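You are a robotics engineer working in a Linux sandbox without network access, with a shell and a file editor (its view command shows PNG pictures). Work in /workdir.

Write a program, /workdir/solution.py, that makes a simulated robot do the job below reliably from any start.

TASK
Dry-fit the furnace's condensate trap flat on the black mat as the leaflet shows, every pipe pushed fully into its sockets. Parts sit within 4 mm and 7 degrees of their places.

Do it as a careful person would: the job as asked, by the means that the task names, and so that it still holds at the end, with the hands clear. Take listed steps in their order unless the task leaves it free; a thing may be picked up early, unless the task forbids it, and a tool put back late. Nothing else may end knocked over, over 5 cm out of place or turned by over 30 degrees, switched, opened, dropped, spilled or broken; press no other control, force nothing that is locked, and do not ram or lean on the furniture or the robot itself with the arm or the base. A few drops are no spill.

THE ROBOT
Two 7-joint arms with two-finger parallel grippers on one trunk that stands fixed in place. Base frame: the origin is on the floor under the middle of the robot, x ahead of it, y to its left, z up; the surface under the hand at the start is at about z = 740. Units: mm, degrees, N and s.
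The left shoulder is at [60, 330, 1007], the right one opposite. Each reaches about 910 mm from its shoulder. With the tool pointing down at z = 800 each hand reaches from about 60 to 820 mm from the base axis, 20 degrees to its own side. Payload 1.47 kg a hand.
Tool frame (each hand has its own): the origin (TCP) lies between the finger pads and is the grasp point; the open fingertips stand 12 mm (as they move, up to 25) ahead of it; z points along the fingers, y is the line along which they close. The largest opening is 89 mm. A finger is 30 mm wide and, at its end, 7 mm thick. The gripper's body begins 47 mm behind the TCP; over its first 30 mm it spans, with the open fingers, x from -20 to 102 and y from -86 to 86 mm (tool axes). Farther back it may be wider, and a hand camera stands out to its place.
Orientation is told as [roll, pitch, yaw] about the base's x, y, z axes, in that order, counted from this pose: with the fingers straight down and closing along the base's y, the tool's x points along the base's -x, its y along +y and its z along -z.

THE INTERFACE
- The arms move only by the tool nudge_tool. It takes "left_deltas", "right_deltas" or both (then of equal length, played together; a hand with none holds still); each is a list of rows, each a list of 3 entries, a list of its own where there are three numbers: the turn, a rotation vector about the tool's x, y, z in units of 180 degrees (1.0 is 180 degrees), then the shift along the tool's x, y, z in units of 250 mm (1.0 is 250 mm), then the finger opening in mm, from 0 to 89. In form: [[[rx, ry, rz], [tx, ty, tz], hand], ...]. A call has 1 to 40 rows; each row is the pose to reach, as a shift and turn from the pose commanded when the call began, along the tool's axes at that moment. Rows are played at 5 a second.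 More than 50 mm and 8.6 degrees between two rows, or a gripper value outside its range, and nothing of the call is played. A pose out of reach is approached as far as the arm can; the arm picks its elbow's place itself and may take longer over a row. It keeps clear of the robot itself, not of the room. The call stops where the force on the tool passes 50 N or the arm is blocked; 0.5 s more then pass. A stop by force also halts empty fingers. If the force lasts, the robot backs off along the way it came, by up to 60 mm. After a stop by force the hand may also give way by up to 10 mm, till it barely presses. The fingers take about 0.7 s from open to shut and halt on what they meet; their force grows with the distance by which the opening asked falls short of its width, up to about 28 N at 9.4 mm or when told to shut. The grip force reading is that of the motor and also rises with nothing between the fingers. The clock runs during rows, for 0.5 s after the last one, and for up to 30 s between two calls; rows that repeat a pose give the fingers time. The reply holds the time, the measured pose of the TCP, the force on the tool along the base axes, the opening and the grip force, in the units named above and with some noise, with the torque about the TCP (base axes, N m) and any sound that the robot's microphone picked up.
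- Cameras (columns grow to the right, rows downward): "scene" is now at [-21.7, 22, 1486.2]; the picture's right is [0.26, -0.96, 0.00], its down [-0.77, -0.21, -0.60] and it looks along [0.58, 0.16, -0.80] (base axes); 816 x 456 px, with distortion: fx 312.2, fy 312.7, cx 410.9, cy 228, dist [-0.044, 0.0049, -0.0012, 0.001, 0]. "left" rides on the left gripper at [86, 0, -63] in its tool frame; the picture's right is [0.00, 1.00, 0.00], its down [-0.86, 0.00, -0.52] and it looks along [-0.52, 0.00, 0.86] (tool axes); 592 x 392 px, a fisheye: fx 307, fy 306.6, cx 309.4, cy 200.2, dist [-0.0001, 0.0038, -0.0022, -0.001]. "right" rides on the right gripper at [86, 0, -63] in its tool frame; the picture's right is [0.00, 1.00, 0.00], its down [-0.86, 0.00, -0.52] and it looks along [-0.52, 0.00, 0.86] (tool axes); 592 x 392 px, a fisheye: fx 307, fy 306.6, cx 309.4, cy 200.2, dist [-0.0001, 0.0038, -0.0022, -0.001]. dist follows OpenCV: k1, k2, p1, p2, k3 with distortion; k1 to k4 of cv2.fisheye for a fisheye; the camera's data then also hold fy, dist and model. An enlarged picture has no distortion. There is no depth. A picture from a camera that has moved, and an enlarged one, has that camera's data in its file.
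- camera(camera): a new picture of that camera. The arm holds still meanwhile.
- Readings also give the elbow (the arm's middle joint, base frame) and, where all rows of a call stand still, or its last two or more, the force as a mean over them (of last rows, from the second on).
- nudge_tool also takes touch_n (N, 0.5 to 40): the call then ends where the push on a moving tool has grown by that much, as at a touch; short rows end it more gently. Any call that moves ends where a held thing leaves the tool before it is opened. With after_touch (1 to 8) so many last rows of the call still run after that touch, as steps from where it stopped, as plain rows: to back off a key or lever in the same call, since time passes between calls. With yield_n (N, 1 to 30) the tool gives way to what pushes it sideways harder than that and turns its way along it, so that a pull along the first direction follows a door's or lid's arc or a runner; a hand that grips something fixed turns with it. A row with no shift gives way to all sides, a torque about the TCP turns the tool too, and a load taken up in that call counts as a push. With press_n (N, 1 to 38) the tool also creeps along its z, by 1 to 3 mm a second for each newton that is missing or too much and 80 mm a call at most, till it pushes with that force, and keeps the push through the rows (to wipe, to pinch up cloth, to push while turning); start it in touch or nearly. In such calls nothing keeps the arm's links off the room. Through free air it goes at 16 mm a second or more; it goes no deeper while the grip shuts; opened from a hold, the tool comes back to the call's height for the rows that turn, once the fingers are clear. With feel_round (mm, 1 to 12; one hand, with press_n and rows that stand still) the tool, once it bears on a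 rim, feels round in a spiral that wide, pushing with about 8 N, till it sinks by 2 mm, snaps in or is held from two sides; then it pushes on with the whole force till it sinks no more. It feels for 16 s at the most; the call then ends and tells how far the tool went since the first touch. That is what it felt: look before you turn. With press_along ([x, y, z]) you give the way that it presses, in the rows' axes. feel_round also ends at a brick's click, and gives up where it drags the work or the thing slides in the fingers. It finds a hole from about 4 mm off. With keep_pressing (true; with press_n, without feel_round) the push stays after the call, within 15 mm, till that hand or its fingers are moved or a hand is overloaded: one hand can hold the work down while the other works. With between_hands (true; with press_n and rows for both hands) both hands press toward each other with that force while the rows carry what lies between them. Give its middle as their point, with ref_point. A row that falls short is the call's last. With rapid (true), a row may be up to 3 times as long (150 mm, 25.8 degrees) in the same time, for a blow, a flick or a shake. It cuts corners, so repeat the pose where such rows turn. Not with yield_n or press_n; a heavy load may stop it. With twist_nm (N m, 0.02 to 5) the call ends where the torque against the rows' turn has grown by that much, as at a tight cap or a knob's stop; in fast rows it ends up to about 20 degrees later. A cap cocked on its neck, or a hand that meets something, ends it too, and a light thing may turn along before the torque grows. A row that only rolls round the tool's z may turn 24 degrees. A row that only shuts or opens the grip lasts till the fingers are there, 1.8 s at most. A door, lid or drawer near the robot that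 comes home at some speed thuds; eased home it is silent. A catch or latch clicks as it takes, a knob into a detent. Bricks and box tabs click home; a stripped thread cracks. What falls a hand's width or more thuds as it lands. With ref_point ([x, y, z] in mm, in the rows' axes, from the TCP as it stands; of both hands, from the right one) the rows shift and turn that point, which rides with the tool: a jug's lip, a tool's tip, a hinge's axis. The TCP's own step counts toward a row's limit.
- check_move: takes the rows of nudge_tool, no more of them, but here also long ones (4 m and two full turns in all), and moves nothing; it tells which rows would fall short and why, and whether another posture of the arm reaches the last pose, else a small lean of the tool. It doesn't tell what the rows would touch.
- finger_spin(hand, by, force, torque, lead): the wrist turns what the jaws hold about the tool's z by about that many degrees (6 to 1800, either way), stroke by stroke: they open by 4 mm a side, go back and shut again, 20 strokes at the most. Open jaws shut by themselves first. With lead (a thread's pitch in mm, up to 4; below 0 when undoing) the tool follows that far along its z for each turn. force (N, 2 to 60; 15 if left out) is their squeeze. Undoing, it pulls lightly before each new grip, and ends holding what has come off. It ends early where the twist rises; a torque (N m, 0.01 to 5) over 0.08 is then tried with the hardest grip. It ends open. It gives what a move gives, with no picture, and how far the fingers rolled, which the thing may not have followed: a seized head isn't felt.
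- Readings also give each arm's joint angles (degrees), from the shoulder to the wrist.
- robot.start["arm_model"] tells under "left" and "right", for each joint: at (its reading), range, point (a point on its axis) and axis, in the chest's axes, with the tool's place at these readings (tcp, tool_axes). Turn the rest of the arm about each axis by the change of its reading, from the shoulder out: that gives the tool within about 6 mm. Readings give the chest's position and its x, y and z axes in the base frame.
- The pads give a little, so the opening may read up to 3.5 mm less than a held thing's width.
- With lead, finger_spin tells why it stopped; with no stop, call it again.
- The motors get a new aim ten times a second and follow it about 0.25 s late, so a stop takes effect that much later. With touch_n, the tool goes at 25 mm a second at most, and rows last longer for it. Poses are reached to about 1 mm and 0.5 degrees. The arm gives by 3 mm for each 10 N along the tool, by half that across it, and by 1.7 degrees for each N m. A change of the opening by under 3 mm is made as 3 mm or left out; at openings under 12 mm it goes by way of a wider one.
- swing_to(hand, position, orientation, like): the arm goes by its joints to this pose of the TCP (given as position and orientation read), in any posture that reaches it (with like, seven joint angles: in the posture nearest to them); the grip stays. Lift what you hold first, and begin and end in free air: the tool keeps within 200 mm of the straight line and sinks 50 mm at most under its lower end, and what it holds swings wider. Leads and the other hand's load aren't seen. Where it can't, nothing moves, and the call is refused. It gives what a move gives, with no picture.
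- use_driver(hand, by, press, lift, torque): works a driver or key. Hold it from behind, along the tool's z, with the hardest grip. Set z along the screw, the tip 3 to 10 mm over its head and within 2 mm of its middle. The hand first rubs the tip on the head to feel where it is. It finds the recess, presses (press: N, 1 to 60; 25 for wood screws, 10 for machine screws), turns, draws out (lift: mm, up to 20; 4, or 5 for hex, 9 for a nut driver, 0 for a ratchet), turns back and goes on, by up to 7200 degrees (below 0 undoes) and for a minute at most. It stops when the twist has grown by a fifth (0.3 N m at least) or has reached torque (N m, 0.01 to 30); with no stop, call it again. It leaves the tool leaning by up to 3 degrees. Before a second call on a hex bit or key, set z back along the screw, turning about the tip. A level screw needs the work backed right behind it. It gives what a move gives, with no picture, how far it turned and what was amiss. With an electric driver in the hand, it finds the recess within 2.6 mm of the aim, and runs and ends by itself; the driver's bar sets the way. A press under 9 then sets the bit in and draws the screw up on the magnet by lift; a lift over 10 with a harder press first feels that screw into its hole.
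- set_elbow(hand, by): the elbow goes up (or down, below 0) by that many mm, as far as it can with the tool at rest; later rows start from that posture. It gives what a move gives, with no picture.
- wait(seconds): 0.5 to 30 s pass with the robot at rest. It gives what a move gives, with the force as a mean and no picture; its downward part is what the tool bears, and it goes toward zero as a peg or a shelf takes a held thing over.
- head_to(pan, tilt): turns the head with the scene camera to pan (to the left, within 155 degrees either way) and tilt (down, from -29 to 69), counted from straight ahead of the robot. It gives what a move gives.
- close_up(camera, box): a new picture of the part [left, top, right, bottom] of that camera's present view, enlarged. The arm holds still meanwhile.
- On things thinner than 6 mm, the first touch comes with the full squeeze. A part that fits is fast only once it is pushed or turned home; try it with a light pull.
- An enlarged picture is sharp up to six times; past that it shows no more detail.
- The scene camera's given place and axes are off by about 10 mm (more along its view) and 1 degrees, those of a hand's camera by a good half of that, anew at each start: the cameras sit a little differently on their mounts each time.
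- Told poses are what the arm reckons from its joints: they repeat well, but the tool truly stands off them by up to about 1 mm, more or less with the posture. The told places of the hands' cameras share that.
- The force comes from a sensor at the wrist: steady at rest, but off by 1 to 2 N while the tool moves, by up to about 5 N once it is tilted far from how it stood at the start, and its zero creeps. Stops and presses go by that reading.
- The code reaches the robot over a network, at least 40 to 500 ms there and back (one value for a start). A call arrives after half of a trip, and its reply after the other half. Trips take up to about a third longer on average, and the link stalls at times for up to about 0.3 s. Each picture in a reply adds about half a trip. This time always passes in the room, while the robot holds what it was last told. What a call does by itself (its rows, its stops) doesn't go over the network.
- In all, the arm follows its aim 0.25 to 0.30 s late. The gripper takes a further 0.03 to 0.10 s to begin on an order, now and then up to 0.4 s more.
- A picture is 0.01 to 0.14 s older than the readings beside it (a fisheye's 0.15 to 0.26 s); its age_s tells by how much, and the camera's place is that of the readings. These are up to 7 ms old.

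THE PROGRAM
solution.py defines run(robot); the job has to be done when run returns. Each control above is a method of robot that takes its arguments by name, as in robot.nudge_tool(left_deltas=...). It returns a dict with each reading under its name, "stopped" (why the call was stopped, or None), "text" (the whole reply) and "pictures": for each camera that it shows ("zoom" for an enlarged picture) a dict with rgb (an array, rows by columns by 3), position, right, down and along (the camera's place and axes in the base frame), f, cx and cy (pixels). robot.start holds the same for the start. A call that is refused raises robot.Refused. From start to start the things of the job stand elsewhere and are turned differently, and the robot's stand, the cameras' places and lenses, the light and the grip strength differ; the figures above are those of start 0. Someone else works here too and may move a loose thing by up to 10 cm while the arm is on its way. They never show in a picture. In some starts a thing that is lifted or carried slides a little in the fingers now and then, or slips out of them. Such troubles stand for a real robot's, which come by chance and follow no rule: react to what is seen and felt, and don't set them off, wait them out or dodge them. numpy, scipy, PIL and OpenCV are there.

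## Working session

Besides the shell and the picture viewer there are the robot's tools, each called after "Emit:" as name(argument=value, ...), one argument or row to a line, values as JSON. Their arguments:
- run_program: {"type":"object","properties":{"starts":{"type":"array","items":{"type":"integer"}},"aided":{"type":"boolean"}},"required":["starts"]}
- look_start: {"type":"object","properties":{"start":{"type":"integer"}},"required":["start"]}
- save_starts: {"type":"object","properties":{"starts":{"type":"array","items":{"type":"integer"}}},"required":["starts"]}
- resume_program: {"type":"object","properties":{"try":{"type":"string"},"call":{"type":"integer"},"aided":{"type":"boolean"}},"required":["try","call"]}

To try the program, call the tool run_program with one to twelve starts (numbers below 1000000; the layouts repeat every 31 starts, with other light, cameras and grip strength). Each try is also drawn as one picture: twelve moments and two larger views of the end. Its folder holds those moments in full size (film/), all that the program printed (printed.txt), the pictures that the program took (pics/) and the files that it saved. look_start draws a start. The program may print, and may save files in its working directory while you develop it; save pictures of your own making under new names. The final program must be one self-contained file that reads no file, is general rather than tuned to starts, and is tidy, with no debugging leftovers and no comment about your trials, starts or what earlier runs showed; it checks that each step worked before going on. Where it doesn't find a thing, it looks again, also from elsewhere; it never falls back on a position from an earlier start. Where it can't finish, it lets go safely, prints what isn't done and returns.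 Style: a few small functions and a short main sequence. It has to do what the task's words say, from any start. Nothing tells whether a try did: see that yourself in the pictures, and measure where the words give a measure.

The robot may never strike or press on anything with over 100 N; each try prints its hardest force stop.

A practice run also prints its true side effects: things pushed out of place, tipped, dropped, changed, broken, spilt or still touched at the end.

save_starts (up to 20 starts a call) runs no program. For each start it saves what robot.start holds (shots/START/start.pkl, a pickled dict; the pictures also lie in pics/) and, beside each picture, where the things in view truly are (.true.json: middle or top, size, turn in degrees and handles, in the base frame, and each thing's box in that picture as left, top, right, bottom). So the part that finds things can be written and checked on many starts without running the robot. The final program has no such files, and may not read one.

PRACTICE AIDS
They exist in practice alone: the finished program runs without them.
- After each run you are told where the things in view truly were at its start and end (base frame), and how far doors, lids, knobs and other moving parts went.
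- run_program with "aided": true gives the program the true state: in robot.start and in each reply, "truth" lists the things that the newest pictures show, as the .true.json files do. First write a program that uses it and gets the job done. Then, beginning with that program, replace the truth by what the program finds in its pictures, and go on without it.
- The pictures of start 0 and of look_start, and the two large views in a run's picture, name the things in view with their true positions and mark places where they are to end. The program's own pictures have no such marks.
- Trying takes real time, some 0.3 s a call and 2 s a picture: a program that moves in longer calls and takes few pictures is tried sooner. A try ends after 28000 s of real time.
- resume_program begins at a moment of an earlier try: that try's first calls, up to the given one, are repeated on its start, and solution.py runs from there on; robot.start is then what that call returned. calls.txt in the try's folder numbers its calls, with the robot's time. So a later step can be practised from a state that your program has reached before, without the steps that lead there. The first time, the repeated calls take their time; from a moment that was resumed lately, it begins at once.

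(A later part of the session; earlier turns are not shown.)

```bash
cd /workdir; cat p_job.py
```

```text
# ---------------------------------------------------------------- moving about and looking

CLEAR_Z = 812.0
CLOSE_UP, SWEEP, OVERVIEW = 180.0, 270.0, 340.0
SURVEY = [((580, 430, 1120), 90, -20), ((580, 230, 1120), 90, -20), ((560, 280, 1080), 0, -15),
          ((580, 370, 1080), -90, -12), ((580, 90, 1120), -90, -20)]


class Cell:
    """The robot's hands, and what is known of the table, the loose parts and the trap."""

    def __init__(self, robot):
        readings = dict(robot.start)
        self.hands = [Hand(robot, readings, name) for name in ("left", "right")]
        self.table = None
        self.trap = None
        self.loose = []
        self.laid = {}  # the part of each step, once it lies in its seat or in front of it
        self.todo = list(STEPS)
        self.threaded = None  # the step whose fitting has just had its pipe drawn into it
        self.headings = cycle((0, 90, -90))  # each sweep looks from another side

    def hand_for(self, spot):
        return self.hands[int(spot[1] < 0)]

    def partner(self, hand):
        return self.hands[hand is self.hands[0]]

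    def others(self, part):
        return [other for other in [*self.laid.values(), *self.loose] if other is not part]

    def nearest(self, part, reach):
        """The loose part of the same kind that lies nearest to this one, if there is one within reach."""
        def distance(other):
            return np.linalg.norm(other.pose[:2] - part.pose[:2])

        return min((other for other in self.loose if other.kind == part.kind and distance(other) < reach),
                   key=distance, default=None)

    def missing(self):
        """The kinds of part that are still needed and have not been seen."""
        needed = Counter(step.kind for step in STEPS if step not in self.laid)
        return needed - Counter(part.kind for part in self.loose)

    def note(self, views):
        """Bring the list of loose parts up to date with these pictures."""
        laid = list(self.laid.values())
        kept = disjoint([part for part in self.loose if not any(view.holds(part, 30) for view in views)], laid)
        seen = [part for view in views for part in detect(view, laid) if self.table.on_mat(part) > 4]
        self.loose = kept + disjoint(seen, laid + kept)

    def forget(self, step):
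        """Take a step, and those that build on it, as not done."""
        self.laid.pop(step, None)
        self.todo = [other for other in STEPS if other == step or other in self.todo]
        for other in STEPS:
            if host_of(other) == step:
                self.forget(other)


def rise(hand):
    if hand.pose()[2] < CLEAR_Z - 6:
        hand.move(raised(hand.pose(), CLEAR_Z - hand.pose()[2]), step=25)


def travel(cell, hand, goal, **options):
    """Go to a pose above the parts, round the leaflet if it is in the way."""
    rise(hand)
    start = hand.pose()
    for limit in (np.inf, *range(800, 399, -50)):
        path = [start, *(np.r_[min(pose[0], limit), pose[1:]] for pose in (start, goal)), goal]
        if all(cell.table.headroom(pose) > 4 for pose in hand.between(*path[1:3], 20)[:-1]):
            break
    stops = [pose for before, pose in zip(path, path[1:]) if not np.array_equal(before, pose)]
    hand.move(*stops or [goal], **options)


def beside(cell, hand, pose):
    """A pose to this hand's side of another, where it can turn without touching the other hand."""
    poses = [pose + (back, 120 * hand.side, 30, 0, 0) for back in (0, -40)]
    return min(poses, key=lambda pose: cell.table.strain(hand, pose))


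def withdraw(cell, hand):
    rise(hand)
    if np.linalg.norm(hand.read("position") - cell.partner(hand).read("position")) < 340:
        hand.move(beside(cell, hand, hand.pose()))


def park(cell, hand):
    if np.linalg.norm(hand.read("position") - hand.rest[:3]) > 20:
        withdraw(cell, hand)
        travel(cell, hand, hand.rest)
        hand.unwind()


def lower(hand, pose, short=3):
    """Come down on a pose from above, slowly enough to stop at a touch, which may come this much early."""
    hand.move(pose, touch_n=12)
    left = hand.read("position")[2] - pose[2]
    if left > short:
        hand.misses.append(pose)
        raise Trouble(f"the {hand.name} hand met something on its way down")
    hand.trim(raised(pose, left * (left > 3)))


def take(cell, hand, pose, width):
    travel(cell, hand, raised(pose, LIFT), opening=min(width + 12, 89))
    lower(hand, pose)
    hand.source = pose
    hand.set_opening(width - 12)
    if not hand.holds(width):
        raise Trouble(f"the {hand.name} hand did not get a grip")


def release(hand):
    hand.set_opening(min(hand.read("opening") + 13, 89))


def look(cell, hand, spot, heading, height=CLOSE_UP, aside=25.0, swings=range(-165, 181, 15)):
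    """A picture of a spot, from the camera's heading or the nearest to it that the arm can manage."""
    def option(swing, lean, pull):
        eye = spot + aside * unit(heading + swing) + pull * unit(bearing(hand.shoulder[:2] - spot))
        pose = camera_pose(np.r_[eye, AXIS_Z + height], heading + swing, lean)
        return abs(swing) / 3 + abs(lean + 15) + 1.5 * pull + cell.table.strain(hand, pose), pose

    cost, pose = min((option(*choice) for choice in product(swings, (-15, -5, -25), (0, 35, 70))),
                     key=lambda way: way[0])
    if np.isinf(cost):
        raise Trouble(f"the {hand.name} hand cannot get a view")
    park(cell, cell.partner(hand))
    travel(cell, hand, pose, settle=5, opening=89)
    return hand.picture()


def overview(hand):
    views = []
    for (x, y, z), heading, lean in SURVEY:
        hand.move(camera_pose((x, y * hand.side, z), heading * hand.side, lean), settle=5, opening=89)
        views.append(hand.picture())
    hand.move(hand.rest)
    hand.unwind()
    return views


def survey(cell):
    """Map the table and the parts, and find how each hand's camera sits."""
    for hand in cell.hands:
        hand.unwind()
        hand.move(hand.rest)
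    views = {hand: overview(hand) for hand in cell.hands}
    for hand in cell.hands:
        hand.mounting = calibrate(views[hand])
    every = [view for own in views.values() for view in own]
    cell.table = Table(every)
    cell.note(every)
    if not cell.loose:
        raise Trouble("no part is to be seen")
    for hand in cell.hands:
        mark = min(cell.loose, key=lambda part: np.linalg.norm(part.pose[:2] - (500, 250 * hand.side)))
        views[hand] += [look(cell, hand, mark.pose[:2], heading) for heading in (90, 0, -90)]
        hand.mounting = calibrate(views[hand])


def examine(cell, hand, part, heading):
    """The part as it lies now, seen from close by."""
    for swing in (0, 90, -90):
        cell.note([look(cell, hand, part.pose[:2], heading + swing)])
        if seen := cell.nearest(part, 40):
            if seen.pitch:
                raise Trouble(f"the {part.kind} does not lie flat")
            return orient_cap(cell, hand, seen) if part.kind == "cap" else seen
        cell.note([look(cell, hand, part.pose[:2], heading + swing, OVERVIEW)])
        if not cell.nearest(part, 250):
            break
        part = cell.nearest(part, 250)
    raise Trouble(f"the {part.kind} is not where it was")


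def orient_cap(cell, hand, cap):
    """The cap's outline is much the same either way round, so look into one of its ends."""
    view = look(cell, hand, cap.pose[:2], cap.pose[2], 160, aside=125, swings=(0, 180, 20, -20, 160, 200))
    seen = refine(view, cap, cell.others(cap))
    mouth_faces_camera = (view.eye[:2] - cap.pose[:2]) @ unit(cap.pose[2]) < 0
    if faces_open_end(view, seen) != mouth_faces_camera:
        cap.pose[2] += 180
    return cap


# ---------------------------------------------------------------- fetching

def confirm(cell, hand, part, pose):
    """A last look, from just above the grip, that a part still lies where it was seen."""
    travel(cell, hand, raised(pose, LIFT), opening=89, settle=5)
    seen = refine(hand.picture(), part, cell.others(part))
    if seen.support < 0.5 or np.linalg.norm(seen.pose[:2] - part.pose[:2]) > 10:
        raise Trouble(f"the {part.kind} has moved")


def carry(cell, part, way):
    hand = way.hand
    park(cell, cell.partner(hand))
    stops = detour(cell.table, way, cell.table.room(cell.others(part))), raised(way.place, LIFT)
    if not part.pitch:
        confirm(cell, hand, part, way.pick)
    take(cell, hand, way.pick, way.width)
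    hand.move(raised(way.pick, LIFT), step=20)
    for stop in stops:
        travel(cell, hand, stop, step=35)
    lower(hand, raised(way.place, 0.5), short=12)
    if not hand.holds(way.width):
        raise Trouble(f"the {part.kind} slipped out")
    part.pose, part.pitch = way.goal.copy(), 0
    release(hand)
    hand.move(raised(way.place, LIFT), step=25)


def shove(cell, part):
    """Push a part that leaves the fingers no room out into the open."""
    table, room = cell.table, cell.table.room(cell.others(part))
    body = np.vstack(part.pieces())[:, :2]

    def stroke(hand, way, side):
        rear = body.mean(0) + (np.min((body - body.mean(0)) @ unit(way)) - 22) * unit(way)
        start, end = (low_pose(rear + reach * unit(way), AXIS_Z, way + side, 0, 0) for reach in (0, 55))
        after = [body + reach * unit(way) for reach in (10, 25, 45)]
        free = room(finger_points(start, 0)).min() > 2 and table.read(table.from_edge, after[-1]).min() > 30
        gain = sum(min(room(points).min(), 30) for points in after) if free else -np.inf
        return table.strain(hand, start) + table.strain(hand, end) + 5 * (side % 180 == 0) - 3 * gain, hand, start, end

    strokes = (stroke(*choice) for choice in product(cell.hands, range(0, 360, 15), range(0, 360, 90)))
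    cost, hand, start, end = min(strokes, key=lambda way: way[0])
    if np.isinf(cost):
        raise Trouble(f"no way to move the {part.kind}")
    park(cell, cell.partner(hand))
    travel(cell, hand, raised(start, LIFT), opening=0)
    lower(hand, start)
    hand.move(end, step=4)
    part.pose[:2] += 0.8 * (end - start)[:2]


def lay_flat(cell, spot):
    """Look closely at a spot, and lay flat the part that is tipped up there."""
    for _ in range(6):
        cell.note([look(cell, cell.hand_for(spot), spot, 0)])
        part = next((part for part in cell.loose if part.pitch and np.linalg.norm(part.pose[:2] - spot) < 60), None)
        if not part:
            return
        if way := righting(cell.table, cell.hands, part, cell.table.room(cell.others(part))):
            carry(cell, part, way)
            park(cell, way.hand)
        else:
            shove(cell, part)
        spot = part.pose[:2]


def sweep(cell):
    """Look at the mat spot by spot, as far as the arms reach, till no part is missing."""
    table, heading = cell.table, next(cell.headings)
    spots = grid(np.array([table.near_edge + 60, -600]), (3, 9), 150).swapaxes(0, 1).reshape(-1, 2)[::-1]
    for spot in spots[table.read(table.from_edge, spots) > 0]:
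        if cell.missing():
            with suppress(Trouble):
                cell.note([look(cell, cell.hand_for(spot), spot, heading, SWEEP)])


def search(cell):
    """Look over the whole mat again, and see that every loose part lies flat."""
    for hand in cell.hands:
        park(cell, hand)
    cell.note([view for hand in cell.hands for view in overview(hand)])
    sweep(cell)
    for spot in [part.pose[:2] for part in cell.loose if part.pitch]:
        lay_flat(cell, spot)


def route(cell, part, goals):
    """How to carry the part: to a goal if possible, else to a stop on the way to one."""
    table, room = cell.table, cell.table.room(cell.others(part))
    stops = (stop for goal in goals[:1]
             for stop in islice(free_poses(table, part, room, (part.pose[:2] + 2 * goal[:2]) / 3), 300)
             if carries(table, cell.hands, part.at(stop), goal, room))
    return next((way for pose in chain(goals, stops) for way in carries(table, cell.hands, part, pose, room)), None)


def bring(cell, part, goals):
    """Lay the part at one of these poses."""
    for _ in range(5):
        way = route(cell, part, goals)
        part = examine(cell, way.hand if way else cell.hand_for(part.pose), part, way.pick[3] if way else 0)
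        if way := route(cell, part, goals):
            carry(cell, part, way)
            if any(way.goal is goal for goal in goals):
                return part
        else:
            shove(cell, part)
    raise Trouble(f"the {part.kind} did not get to its place")


def lane(trap, step):
    """Points that cover the space which a step needs for its part and the fingers."""
    rear = ends(step)[0] - STAGING_GAP - 30
    front = np.subtract(step.backstop, step.place[:2]) @ unit(step.push) + 55
    points = grid(np.array([rear, -55]), (int((front - rear) / 5), 23), 5).reshape(-1, 2)
    return transform(line_of(seated(trap, step), step), points)


def in_the_way(cell, step):
    points = lane(cell.trap, step)
    return [part for part in cell.loose if cell.table.room([part])(points).min() < 2]


def set_aside(cell, part):
    """Lay a part where none of the steps needs the space."""
    lanes = np.vstack([lane(cell.trap, step) for step in STEPS])
    room = cell.table.room(cell.others(part))
    poses = (pose for pose in free_poses(cell.table, part, room, part.pose[:2])
             if np.linalg.norm(lanes - pose[:2], axis=1).min() > 75)
    bring(cell, part, list(islice(poses, 20)))


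def stage(cell, step, gap):
    """Clear the step's lane and lay its part there, this far in front of its seat."""
    goal = seated(cell.trap, step, gap).pose
    if all(part.kind != step.kind for part in cell.loose):
        search(cell)
    for _ in range(8):
        blocking = in_the_way(cell, step)
        stock = [part for part in cell.loose if part.kind == step.kind]
        if not stock:
            raise Trouble(f"the {step.kind} is not to be seen")
        part = min(stock, key=lambda part: (part.support < 0.8, part not in blocking,
                                            np.linalg.norm(part.pose[:2] - goal[:2])))
        blocking = [other for other in blocking if other is not part]
        if not blocking:
            return bring(cell, part, [goal])
        set_aside(cell, blocking[0])
    raise Trouble(f"no room for the {step.kind}")


# ---------------------------------------------------------------- measuring the trap

SAG_LOOK = 1.0  # how much deeper an open pipe seems to sit, since its end sags


def trap_motion(cell, view):
    """How the joined parts have moved as a whole: a little, or else to anywhere in the picture."""
    joined, staged = ([part for part in cell.laid.values() if part.fitted == state] for state in (True, False))
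    near = fit(view, joined, staged, wide=True)
    if near.support > 0.3:
        return near.motion
    shape = [transform(invert(cell.trap), piece) for part in joined for piece in part.pieces()]
    for pose in matches(top_view(view), shape, np.arange(0, 360, 6)) if len(joined) > 1 else ():
        rough = compose(pose, invert(cell.trap))
        far = fit(view, [part.at(compose(rough, part.pose)) for part in joined], wide=True)
        if far.support > 0.7:
            return compose(far.motion, rough)
    return np.zeros(3)


def built_on(cell, step):
    return any(host_of(other) == step for other in cell.laid)


def enclosed(cell, step):
    """Whether the step's part is a pipe that has a fitting at its other end too."""
    return is_pipe(step) and built_on(cell, step)


def anchor_of(step):
    """The fitting from which the step's pipe, or the pipe that takes its fitting, sets out."""
    host = host_of(step) or step
    return host_of(host) if is_pipe(host) else host


def anchored(cell, step):
    """The trap's frame, shifted to where the step's anchor was seen."""
    anchor = anchor_of(step)
    return cell.trap + (cell.laid[anchor].pose - seated(cell.trap, anchor).pose) * (1, 1, 0)


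def locate(cell, view, step, reach):
    """A step's part in a picture: where it last lay, or up to so far out along the line of its socket."""
    trap, others = anchored(cell, step), [part for other, part in cell.laid.items() if other != step]
    gaps = [0] if enclosed(cell, step) else range(0, reach + 1, 7)
    pitches = KINDS[step.kind].pitches[:1 if cell.laid[step].fitted else None]
    part = max(*(refine(view, replace(cell.laid[step], pitch=pitch), others, not is_pipe(step)) for pitch in pitches),
               *(refine(view, seated(trap, step, gap), others) for gap in gaps), key=lambda part: part.merit)
    if enclosed(cell, step):
        part.pose[:2] += offset(trap, step, part)[0] * unit(trap[2] + step.push)
    part.fitted = offset(trap, step, part)[0] < SOCKET_DEPTH - 4
    return part


def best_frame(cell, steps):
    """The pose of the trap that suits the parts of these steps best."""
    def misfit(trap):
        return np.ravel([offset(trap, step, cell.laid[step]) * (1, 1, 0.5) for step in steps])

    return least_squares(misfit, cell.trap, loss="soft_l1").x


def measure(cell, view, current=None):
    """Find the trap as a whole, then each of its parts that is in view."""
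    motion = trap_motion(cell, view)
    cell.trap = compose(motion, cell.trap)
    cell.laid = {step: cell.laid[step].at(compose(motion, cell.laid[step].pose)) for step in STEPS if step in cell.laid}
    for step, last in list(cell.laid.items()):
        if view.slant(last.pose[:2]) < 38 and view.shows(last.pose[:2]):
            part = locate(cell, view, step, 42 if step == current else 14)
            if part.support > 0.5 and (np.abs(offset(cell.trap, step, part)) < (48, 25, 15)).all():
                cell.laid[step] = part
            elif view.holds(last, 38) and (not built_on(cell, step) or part.support < 0.1 and not is_pipe(step)):
                cell.forget(step)
                raise Trouble(f"the {step.kind} was not where it had been")
    settled = [step for step, part in cell.laid.items() if part.fitted and step != current and not enclosed(cell, step)]
    cell.trap = best_frame(cell, settled or STEPS[:1])
    cell.note([view])


def inspect_trap(cell, hand, heading, current=None):
    measure(cell, look(cell, hand, transform(cell.trap, TRAP_MIDDLE), heading, OVERVIEW), current)


def inspect_joint(cell, joint):
    """Look with the pusher's camera; how far the step's part is out of its seat, aside and turned."""
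    step = joint.step
    rear = ends(step)[0] - STAGING_GAP
    front = np.linalg.norm(np.subtract(step.place, anchor_of(step).place)[:2]) + 25
    middle, height = on_line(cell.trap, step, (rear + front) / 2), max(CLOSE_UP, 1.15 * (front - rear))
    measure(cell, look(cell, joint.pusher, middle, joint.heading(cell.trap), height), step)
    return offset(anchored(cell, step), step, cell.laid[step])


def faults(cell):
    """Look at the whole trap; for the tee and for each run's last part, how much setting it right would gain."""
    inspect_trap(cell, cell.hands[0], 0)
    steps = [step for step in STEPS if not enclosed(cell, step)]
    by_tee = frame_of(cell.laid[STEPS[0]], STEPS[0])
    gains = {STEPS[0]: max(np.hypot(*offset(by_tee, step, cell.laid[step])[:2]) for step in steps) - 1}
    for end in RUN_ENDS:
        line = invert(line_of(seated(cell.trap, end), end))
        shifts = [transform(line, [cell.laid[step].pose[:2], seated(cell.trap, step).pose[:2]]) for step in steps]
        along = [seen[0] - place[0] for seen, place in shifts if abs(place[1]) < 1]
        out, aside, spin = offset(cell.trap, end, cell.laid[end])
        gains[end] = max(np.ptp(along), *np.abs(along), out + SAG_LOOK * is_pipe(end), abs(aside), abs(spin) / 2)
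    return gains


# ---------------------------------------------------------------- joining

SQUEEZE_N = 2.5
DRAW = 10.0
BACK_OFF = 14.0


def glide(hand, goal):
    """Slide what the hand holds a short way, in which nothing should resist it."""
    start = hand.pose()
    hand.move(goal, step=1.5, settle=1)
    if np.linalg.norm(hand.read("position") - goal[:3]) > 3.5:
        hand.move(start, step=3)
        raise Trouble(f"what the {hand.name} hand holds has caught")


def set_down(cell, joint, part, goal, lift=0.0):
    """Grip a fitting and shift it to a pose nearby, raised a little on the way."""
    hand = joint.pusher
    take(cell, hand, joint.grip(part), 2 * FITTING_R)
    hand.move(raised(joint.grip(part), lift))
    glide(hand, raised(joint.grip(goal), lift))
    hand.move(joint.grip(goal), settle=2)
    hand.trim(joint.grip(goal))
    release(hand)


def thread(cell, joint):
    """Start a fitting on its pipe: stand it at the sagging end, then lift the pipe and draw it in."""
    step, hand, host = joint.step, joint.pusher, host_of(joint.step)
    fitting, pipe = cell.laid[step], cell.laid[host]
    line = frame_of(pipe, host)
    confirm(cell, hand, fitting, joint.grip(fitting))
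    cell.laid[step], cell.threaded = seated(line, step, SOCKET_DEPTH + 1), None
    set_down(cell, joint, fitting, cell.laid[step], lift=3)
    take(cell, hand, joint.pinch(pipe), 2 * PIPE_R)
    level = joint.pinch(pipe, level=True)
    hand.move(level, settle=2)
    hand.trim(level)
    glide(hand, shifted(level, -DRAW * unit(line[2] + step.push)))
    cell.threaded = step
    release(hand)


def back_up(cell, joint):
    """Set the holder's fingers behind the far end of the run; they stand apart at the tee's open socket."""
    hand, clear = joint.holder, joint.backing(cell.trap, BACK_OFF)
    opening = 14 if joint.step.backstop == STEPS[1].backstop else 0
    travel(cell, hand, beside(cell, hand, raised(clear, LIFT)), opening=opening)
    hand.move(raised(clear, LIFT), settle=2)
    lower(hand, clear)
    hand.move(joint.backing(cell.trap, 2), step=3, settle=2)


def aim(cell, joint, trap, gap):
    """The pusher's pose that holds its part at the socket's height, this far in front of the seat."""
    part = cell.laid[joint.step]
    return raised(joint.grip(part.at(seated(trap, joint.step, gap).pose)), AXIS_Z - part.height())


def enter(cell, joint):
    """Bring a pipe's end into its socket."""
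    step, host = joint.step, host_of(joint.step)
    mouth = on_line(cell.trap, step, ends(step)[1] - SOCKET_DEPTH)
    seen = transform(compose(frame_of(cell.laid[host], host), invert(cell.trap)), mouth)
    start, goal = (aim(cell, joint, cell.trap + np.r_[seen - mouth, 0], gap) for gap in (STAGING_GAP - 3, 10))
    joint.pusher.move(start, step=4, settle=2)
    joint.pusher.trim(start)
    glide(joint.pusher, goal)


def squeeze(joint, way):
    """Press the run together with the holder, till the pusher feels it."""
    unloaded = joint.pusher.read("wrist_force")[:2]
    for _ in range(8):
        joint.holder.shift(np.r_[-2 * way, 0], settle=2)
        if (unloaded - joint.pusher.read("wrist_force")[:2]) @ way > SQUEEZE_N:
            return


def push_home(cell, joint):
    """Grip the step's part and slide it to the stop, while the other hand backs the trap."""
    step, pusher, holder, part = joint.step, joint.pusher, joint.holder, cell.laid[joint.step]
    if not part.fitted:
        confirm(cell, pusher, part, joint.grip(part))
    take(cell, pusher, joint.grip(part), 2 * KINDS[step.kind].radius)
    back_up(cell, joint)
    cell.threaded = None
    if is_pipe(step) and not part.fitted:
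        enter(cell, joint)
    glide(pusher, aim(cell, joint, cell.trap, 0))
    pusher.trim(aim(cell, joint, cell.trap, 0))
    squeeze(joint, unit(cell.trap[2] + step.push))
    holder.move(joint.backing(cell.trap, BACK_OFF), step=3, settle=2)
    release(pusher)
    cell.laid[step] = seated(cell.trap, step)
    park(cell, holder)


def lay_first(cell, step):
    """Lay the grey tee where the trap is to be built."""
    cell.trap = building_site(cell.table, cell.hands)
    tee = examine(cell, cell.hands[0], stage(cell, step, 0), 90)
    if (np.abs(offset(cell.trap, step, tee)) > (6, 8, 3)).any():
        raise Trouble("the grey tee did not stay where it was laid")
    cell.loose.remove(tee)
    cell.trap = frame_of(tee, step)
    cell.laid[step] = seated(cell.trap, step)


def join(cell, step):
    """Fit a step's part, if it is not in yet, and see that it sits."""
    joint = plan_joint(cell.table, cell.hands, cell.trap, step)
    if step not in cell.laid:
        if not is_pipe(step):
            join(cell, host_of(step))
        cell.laid[step] = stage(cell, step, STAGING_GAP)
        cell.loose.remove(cell.laid[step])
    for _ in range(8):
        gap, _, spin = inspect_joint(cell, joint)
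        if gap < 2.2 and abs(spin) < 5:
            return
        if cell.laid[step].pitch:
            cell.forget(step)
            raise Trouble(f"the {step.kind} has tipped")
        if is_pipe(step) or gap < SOCKET_DEPTH - 2.5 + DRAW * (cell.threaded == step):
            push_home(cell, joint)
        else:
            thread(cell, joint)
        inspect_trap(cell, joint.pusher, joint.heading(cell.trap), step)
    if not cell.laid[step].fitted:
        cell.forget(step)
    raise Trouble(f"the {step.kind} does not go fully home")


def true_up(cell):
    """Set the tee straight, or push a run together again, for as long as that is worth it."""
    for _ in range(10):
        step, gain = max(faults(cell).items(), key=lambda entry: entry[1])
        if gain < 2:
            return
        joint = plan_joint(cell.table, cell.hands, cell.trap, step if host_of(step) else STEPS[1])._replace(step=step)
        inspect_joint(cell, joint)
        if host_of(step):
            push_home(cell, joint)
        else:
            set_down(cell, joint, cell.laid[step], seated(cell.trap, step))
    if max(faults(cell).values()) > 4:
        raise Trouble("not every part sits true")


def let_go(cell):
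    """Put back whatever is carried, open both hands and take them away."""
    for hand in cell.hands:
        if hand.read("gripper_force") > 8 and hand.read("opening") > 20 and hand.pose()[2] > hand.source[2] + 8:
            travel(cell, hand, raised(hand.source, LIFT), step=35)
            hand.move(hand.source, touch_n=6)
        if 0 < hand.opening < 89:
            release(hand)
    for hand in cell.hands:
        park(cell, hand)


def build(cell):
    """Do the steps that are left, in the leaflet's order."""
    while cell.todo:
        step = cell.todo[0]
        (join if host_of(step) else lay_first)(cell, step)
        cell.todo.remove(step)
    true_up(cell)


def run(robot):
    cell = Cell(robot)
    for _ in range(20):
        try:
            if cell.table:
                let_go(cell)
                search(cell)
            else:
                survey(cell)
            build(cell)
            break
        except (Trouble, robot.Refused) as trouble:
            setback = str(trouble)
    else:
        print(f"Not done: {setback}. Still to fit: {', '.join(step.kind for step in cell.todo) or 'nothing'}.")
    with suppress(Trouble, robot.Refused):
        let_go(cell)
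```

```bash
cd /workdir; cat p_arm.py; cat p_geom.py; cat tmp/s38.py; cat build.sh
```

```text
# ---------------------------------------------------------------- the hands
# A hand's pose is an array (x, y, z, heading, lean). The heading points to the camera's side,
# and a positive lean tips the gripper's body that way.

DOWN = np.diag([-1.0, 1.0, -1.0])
CAMERA = np.array([86.0, 0.0, -63.0])
FINGER_HALF_WIDTH, FINGER_THICKNESS = 15.0, 13.0
REST_POSTURE = [-10, -28, -5, 138, -2, 70, -14]
BODY = np.array([(x, y * side, z) for side in (1, -1) for x, y, z in (
    (-15, 30, 25), (15, 30, 25), (-20, 86, -47), (20, 86, -47), (110, 25, -47), (115, 25, -90),
    (-57, 40, -93), (-45, 45, -250), (45, 45, -250))], float)


class Trouble(Exception):
    """A step did not go as planned."""


def tool_axes(pose):
    return turn("z", pose[3] - 180) @ DOWN @ turn("y", -pose[4])


def tool_points(pose, points):
    return pose[:3] + points @ tool_axes(pose).T


def wrist(pose):
    return tool_points(pose, np.array([0, 0, -247.0]))


def raised(pose, height):
    return pose + (0, 0, height, 0, 0)


def shifted(pose, by):
    return pose + np.r_[by, 0, 0, 0]


def low_pose(spot, height, heading, lean, opening, gap=2.0):
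    """The pose with the fingertips just over the mat and the fingers' middle through a point."""
    tip = np.interp(opening, [26, 33, 45, 53, 60, 70, 89], [25.5, 25, 23.8, 22.6, 21.4, 19.2, 12.5])
    tilt = np.radians(lean)
    z = MAT_Z + gap + tip * np.cos(tilt) + FINGER_HALF_WIDTH * abs(np.sin(tilt))
    return np.r_[spot + unit(heading) * (z - height) * np.tan(tilt), z, heading, lean]


def camera_pose(eye, heading, lean):
    pose = np.r_[eye, heading, lean].astype(float)
    pose[:3] -= tool_axes(pose) @ CAMERA
    return pose


class Hand:
    def __init__(self, robot, readings, name):
        self.robot, self.readings, self.name = robot, readings, name
        self.side = 1 if name == "left" else -1
        self.shoulder = np.array([60.0, 330.0 * self.side, 1007.0])
        self.rest = np.array([380.0, 420.0 * self.side, 1000.0, 0.0, 0.0])
        self.opening = 89.0
        self.mounting = np.zeros(6)
        self.source = None  # where it last took hold of a part
        self.misses = []  # poses that it failed to get to

    def read(self, name):
        return np.array(self.readings[f"{self.name}_{name}"], float)

    def axes(self):
        return turn("xyz", self.read("orientation")) @ DOWN

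    def pose(self):
        axes = self.axes()
        return np.r_[self.read("position"), bearing(axes[:, 1]) + 90, bearing(-axes[2, ::-2])]

    def twist(self, pose):
        """The wrist's turn from pointing the camera away from the shoulder."""
        return wrap(pose[3] - bearing(pose[:2] - self.shoulder[:2]))

    def slack(self, pose):
        """How much farther the arm could stretch."""
        arm = wrist(pose) - self.shoulder
        return 648 - np.hypot(np.linalg.norm(arm[:2]) - 76, arm[2])

    def aversion(self, pose):
        """A cost for a pose much like one that the hand has missed more than once."""
        alike = sum(np.linalg.norm(pose[:3] - miss[:3]) < 80 and (np.abs(wrap(pose[3:] - miss[3:])) < (20, 5)).all()
                    for miss in self.misses)
        return 25 * max(alike - 1, 0)

    def drawn_in(self, pose, slack):
        """The pose, moved toward the shoulder if it leaves the arm less slack than this."""
        return shifted(pose, max(slack - self.slack(pose), 0) * unit(bearing(self.shoulder[:2] - pose[:2])))

    def between(self, start, goal, step=45):
        """Poses on the straight way, with the wrist turning the way that does not wind it up."""
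        change = goal - start
        swing = bearing(goal[:2] - self.shoulder[:2]) - bearing(start[:2] - self.shoulder[:2])
        change[3] = self.twist(goal) - self.twist(start) + swing
        count = int(max(np.linalg.norm(change[:3]) / step, np.hypot(*change[3:]) / 7.5)) + 1
        slack = min(self.slack(start), self.slack(goal), 15)
        return [self.drawn_in(start + change * k / count, slack) for k in range(1, count + 1)]

    def play(self, rows, **options):
        rows = [[list(map(float, spin)), list(map(float, shift)), float(self.opening)] for spin, shift in rows]
        self.readings.update(self.robot.nudge_tool(**{f"{self.name}_deltas": rows}, **options))
        if self.readings["stopped"] and "touch_n" not in options:
            raise Trouble(f"the {self.name} hand was stopped: {self.readings['stopped']}")

    def move(self, *goals, opening=None, step=45, settle=0, **options):
        self.opening = self.opening if opening is None else opening
        path = [self.pose()]
        for goal in goals:
            path += self.between(path[-1], goal, step)
        path = path[1:] + path[-1:] * settle
        for first in range(0, len(path), 40):
            position, axes = self.read("position"), self.axes()
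            self.play([(Rotation.from_matrix(axes.T @ tool_axes(pose)).as_rotvec() / np.pi,
                        (pose[:3] - position) @ axes / 250) for pose in path[first:first + 40]], **options)
            if self.readings["stopped"]:
                break
        if "touch_n" not in options and np.linalg.norm(self.read("position") - goals[-1][:3]) > 12:
            self.misses.append(goals[-1])
            raise Trouble(f"the {self.name} hand did not reach its goal")

    def trim(self, goal):
        """Take out what is left between the hand and its goal, half at a time."""
        for _ in range(4):
            error = self.pose() - goal
            error[3] = wrap(error[3])
            if np.linalg.norm(error[:3]) < 0.65 and abs(error[3]) < 0.4:
                return
            self.move(goal + error / 2, settle=2)

    def shift(self, by, settle=2):
        """Move on from the commanded pose, so that a push that is already there is kept."""
        count = int(np.linalg.norm(by) / 5) + 1
        steps = [min(k / count, 1) for k in range(1, count + 1 + settle)]
        self.play([(np.zeros(3), share * by @ self.axes() / 250) for share in steps])

    def set_opening(self, opening):
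        self.opening = opening
        self.shift(np.zeros(3), settle=1)

    def holds(self, width):
        return abs(self.read("opening") - width + 1) < 4.5 and self.read("gripper_force") > 8

    def unwind(self):
        """Swing to the rest pose, in a posture that leaves every joint room to turn."""
        if np.abs(self.read("joint angles") - REST_POSTURE).max() > 25:
            with suppress(self.robot.Refused):
                self.readings.update(self.robot.swing_to(
                    hand=self.name, position=self.rest[:3].tolist(), orientation=[0, 0, -180], like=REST_POSTURE))

    def picture(self):
        return View(self.robot.camera(camera=self.name)["pictures"][self.name], self.mounting)


"""Dry-fit the condensate trap on the mat, in the order of the leaflet's steps.

Every part is first laid on the mat in front of its socket and measured there. One hand then
slides it in to the stop while the other backs the trap, and a picture tells whether it sits.
Lengths are in mm and angles in degrees. A pose on the mat is an array (x, y, yaw).
"""
from collections import Counter, namedtuple
from contextlib import suppress
from dataclasses import dataclass, replace
from functools import cache
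from itertools import chain, cycle, islice, product

import cv2
import numpy as np
from scipy.ndimage import distance_transform_edt, gaussian_filter1d, map_coordinates
from scipy.optimize import least_squares
from scipy.spatial.transform import Rotation

MAT_Z = 740.0
PIPE_R, FITTING_R = 13.0, 16.6
AXIS_Z = MAT_Z + FITTING_R
SOCKET_DEPTH = 19.0


# ---------------------------------------------------------------- geometry

def wrap(angle):
    return (angle + 180) % 360 - 180


def unit(angle):
    return np.array([np.cos(np.radians(angle)), np.sin(np.radians(angle))])


def bearing(vector):
    return np.degrees(np.arctan2(vector[1], vector[0]))


def turn(axes, angles):
    return Rotation.from_euler(axes, angles, degrees=True).as_matrix()


def frame(position, axes=np.eye(3)):
    pose = np.eye(4)
    pose[:3, :3], pose[:3, 3] = axes, position
    return pose


def transform(pose, points):
    """Points given relative to a pose on the mat, in the base frame; heights are kept."""
    points = np.array(points, float)
    points[..., :2] = pose[:2] + points[..., :2] @ np.array([unit(pose[2]), unit(pose[2] + 90)])
    return points


def compose(pose, local):
    return transform(pose, local) + (0, 0, pose[2])


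def invert(pose):
    return compose(np.array([0, 0, -pose[2]]), (-pose[0], -pose[1], 0))


# ---------------------------------------------------------------- the parts

def ring(centre, direction, radius):
    angles = np.linspace(0, 2 * np.pi, 40, endpoint=False)
    across = np.outer(np.cos(angles), unit(direction + 90))
    return np.c_[np.array(centre) + radius * across, radius * np.sin(angles)]


def tube(direction, *stations):
    """A convex body of revolution, from (distance along its axis, radius) pairs."""
    return np.vstack([ring(at * unit(direction), direction, radius) for at, radius in stations])


def barrel(direction, start, end, radius=FITTING_R):
    return tube(direction, (start, radius), (end, radius))


# pieces: convex bodies about the axis; twin: the turn after which it looks the same;
# grips, for carrying, the best balanced first: (x, y, direction in which the fingers close, width);
# handle: how far ahead of its origin the part is gripped while it is pushed home;
# pitches: the angles, front end down, at which it can come to rest, about the line of its first grip
Kind = namedtuple("Kind", "pieces radius colour twin grips handle pitches", defaults=[(0,)])


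def pipe_kind(length, colour):
    spots = sorted({0, length / 2 - 20, 20 - length / 2}, key=abs)
    return Kind([barrel(0, -length / 2, length / 2, PIPE_R)], PIPE_R, colour, 180,
                [(x, 0, 90, 26) for x in spots] + [(0, 0, 0, length)] * (length < 70), -12)


def tee_kind(colour):
    return Kind([barrel(90, -36, 36), barrel(0, 0, 36)], FITTING_R, colour, 360,
                [(9.7, 0, 0, 52.6), (0, 0, 90, 72)], -36)


def elbow_kind():
    bend = [ring(10 - 10 * unit(a), a + 90, 16) for a in range(0, 91, 15)]
    bend = np.vstack(bend + [ring((17, 0), 0, 16), ring((0, 17), 90, 16)])
    return Kind([bend, barrel(0, 17, 36), barrel(90, 17, 36)], FITTING_R, "white", 360,
                [(9.7, 9.7, 135, 74.4), (10.4, 10.4, 45, 45.5)], 35, (0, -31, -61, -89))


def end_kind(pieces, colour, pitches):
    """A cap, adapter or barb: its mouth is at x = -12."""
    length = max(piece[:, 0].max() for piece in pieces) + 12
    return Kind(pieces, FITTING_R, colour, 360, [(0, 0, 90, 33), (length / 2 - 12, 0, 0, length)], 0, pitches)


KINDS = {
    "grey tee": tee_kind("grey"),
    "white tee": tee_kind("white"),
    "elbow": elbow_kind(),
    "long pipe": pipe_kind(130, "red"),
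    "medium pipe": pipe_kind(90, "blue"),
    "short pipe": pipe_kind(60, "white"),
    "cap": end_kind([tube(0, (-12, FITTING_R), (9.3, FITTING_R), (12, 13.5))], "white", (0, 90)),
    "adapter": end_kind([barrel(0, -12, 15.5), barrel(0, 15, 33, 12.8)], "white", (0, -90)),
    "barb": end_kind([barrel(0, -12, 12), tube(0, (11, 8), (30, 8), (36, 7))], "orange", (0, 20, -90)),
}


@cache
def resting(kind, pitch):
    """The pieces of a part that rests at this pitch, the height of its origin, and the turn that tips it so."""
    hinge = unit(KINDS[kind].grips[0][2])
    tipping = Rotation.from_rotvec(np.r_[pitch * hinge, 0], degrees=True)
    pieces = [tipping.apply(piece) for piece in KINDS[kind].pieces]
    return pieces, MAT_Z - np.vstack(pieces)[:, 2].min(), tipping


@dataclass(eq=False)
class Part:
    kind: str
    pose: np.ndarray
    fitted: bool = False
    pitch: int = 0
    support: float = 0.0
    merit: float = 0.0

    def height(self):
        return AXIS_Z if self.fitted else resting(self.kind, self.pitch)[1]

    def pieces(self):
        return [transform(self.pose, piece) + (0, 0, self.height()) for piece in resting(self.kind, self.pitch)[0]]

    def point(self, x, y):
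        """Where a point of the part's middle plane lies."""
        return transform(self.pose, resting(self.kind, self.pitch)[2].apply((x, y, 0))) + (0, 0, self.height())

    def at(self, pose):
        return Part(self.kind, np.array(pose, float), self.fitted, self.pitch)


import sys,glob,pickle,json,re,os
from PIL import Image
os.chdir('/workdir/tmp')
exec(open('/workdir/solution.py').read().split("class _Spy")[0].replace("open('log.txt','w')","None").replace("open('trace.txt','w')","None"))
def load(f,m):
    p=json.load(open(f));p={k:np.array(v) if isinstance(v,list) else v for k,v in p.items()};p['rgb']=np.array(Image.open(f[:-5]+'.png').convert('RGB'));return View(p,m)
d='/workdir/runs/031_start38'
L=open(d+'/log.txt').read();M=[np.array(x.split(','),float) for x in re.findall(r'array\(\[([^\]]+)\]\)',L.split('\n')[0])]
fs=sorted((f for f in glob.glob(d+'/pics/*.json') if not re.search('/000_|true|zoom|scene',f)),key=lambda f:int(f.split('/')[-1].split('_')[0]))
V=[load(fs[i],M['right' in fs[i].split('/')[-1]]) for i in range(10)]
p=Part('short pipe',np.array([833,529,14.]));ims=[]
T=Table(V);builtins.print('on_mat',T.on_mat(p))
for v in V[:5]:
    r=refine(v,p);builtins.print(v.eye,'slant %.1f'%v.slant(p.pose[:2]),v.holds(p,60),r.pose,'%.2f'%r.support,colour_of(v,r) if v.holds(p,60) else '')
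    im=v.picture['rgb'].copy();c,w=v.pixels(p.pose[None,:2],AXIS_Z);cv2.circle(im,(int(c[0]),int(w[0])),25,(255,0,0),1);ims.append(im)
Image.fromarray(np.hstack(ims[:3])).save('m.png')
#!/bin/sh
cd /workdir; cat p_geom.py p_vision.py p_arm.py p_plan.py p_job.py > solution.py
[ "$1" = dev ] && cat p_dev.py >> solution.py
[ -n "$2" ] && cat "$2" >> solution.py
python3 -m py_compile solution.py && wc -l solution.py
```

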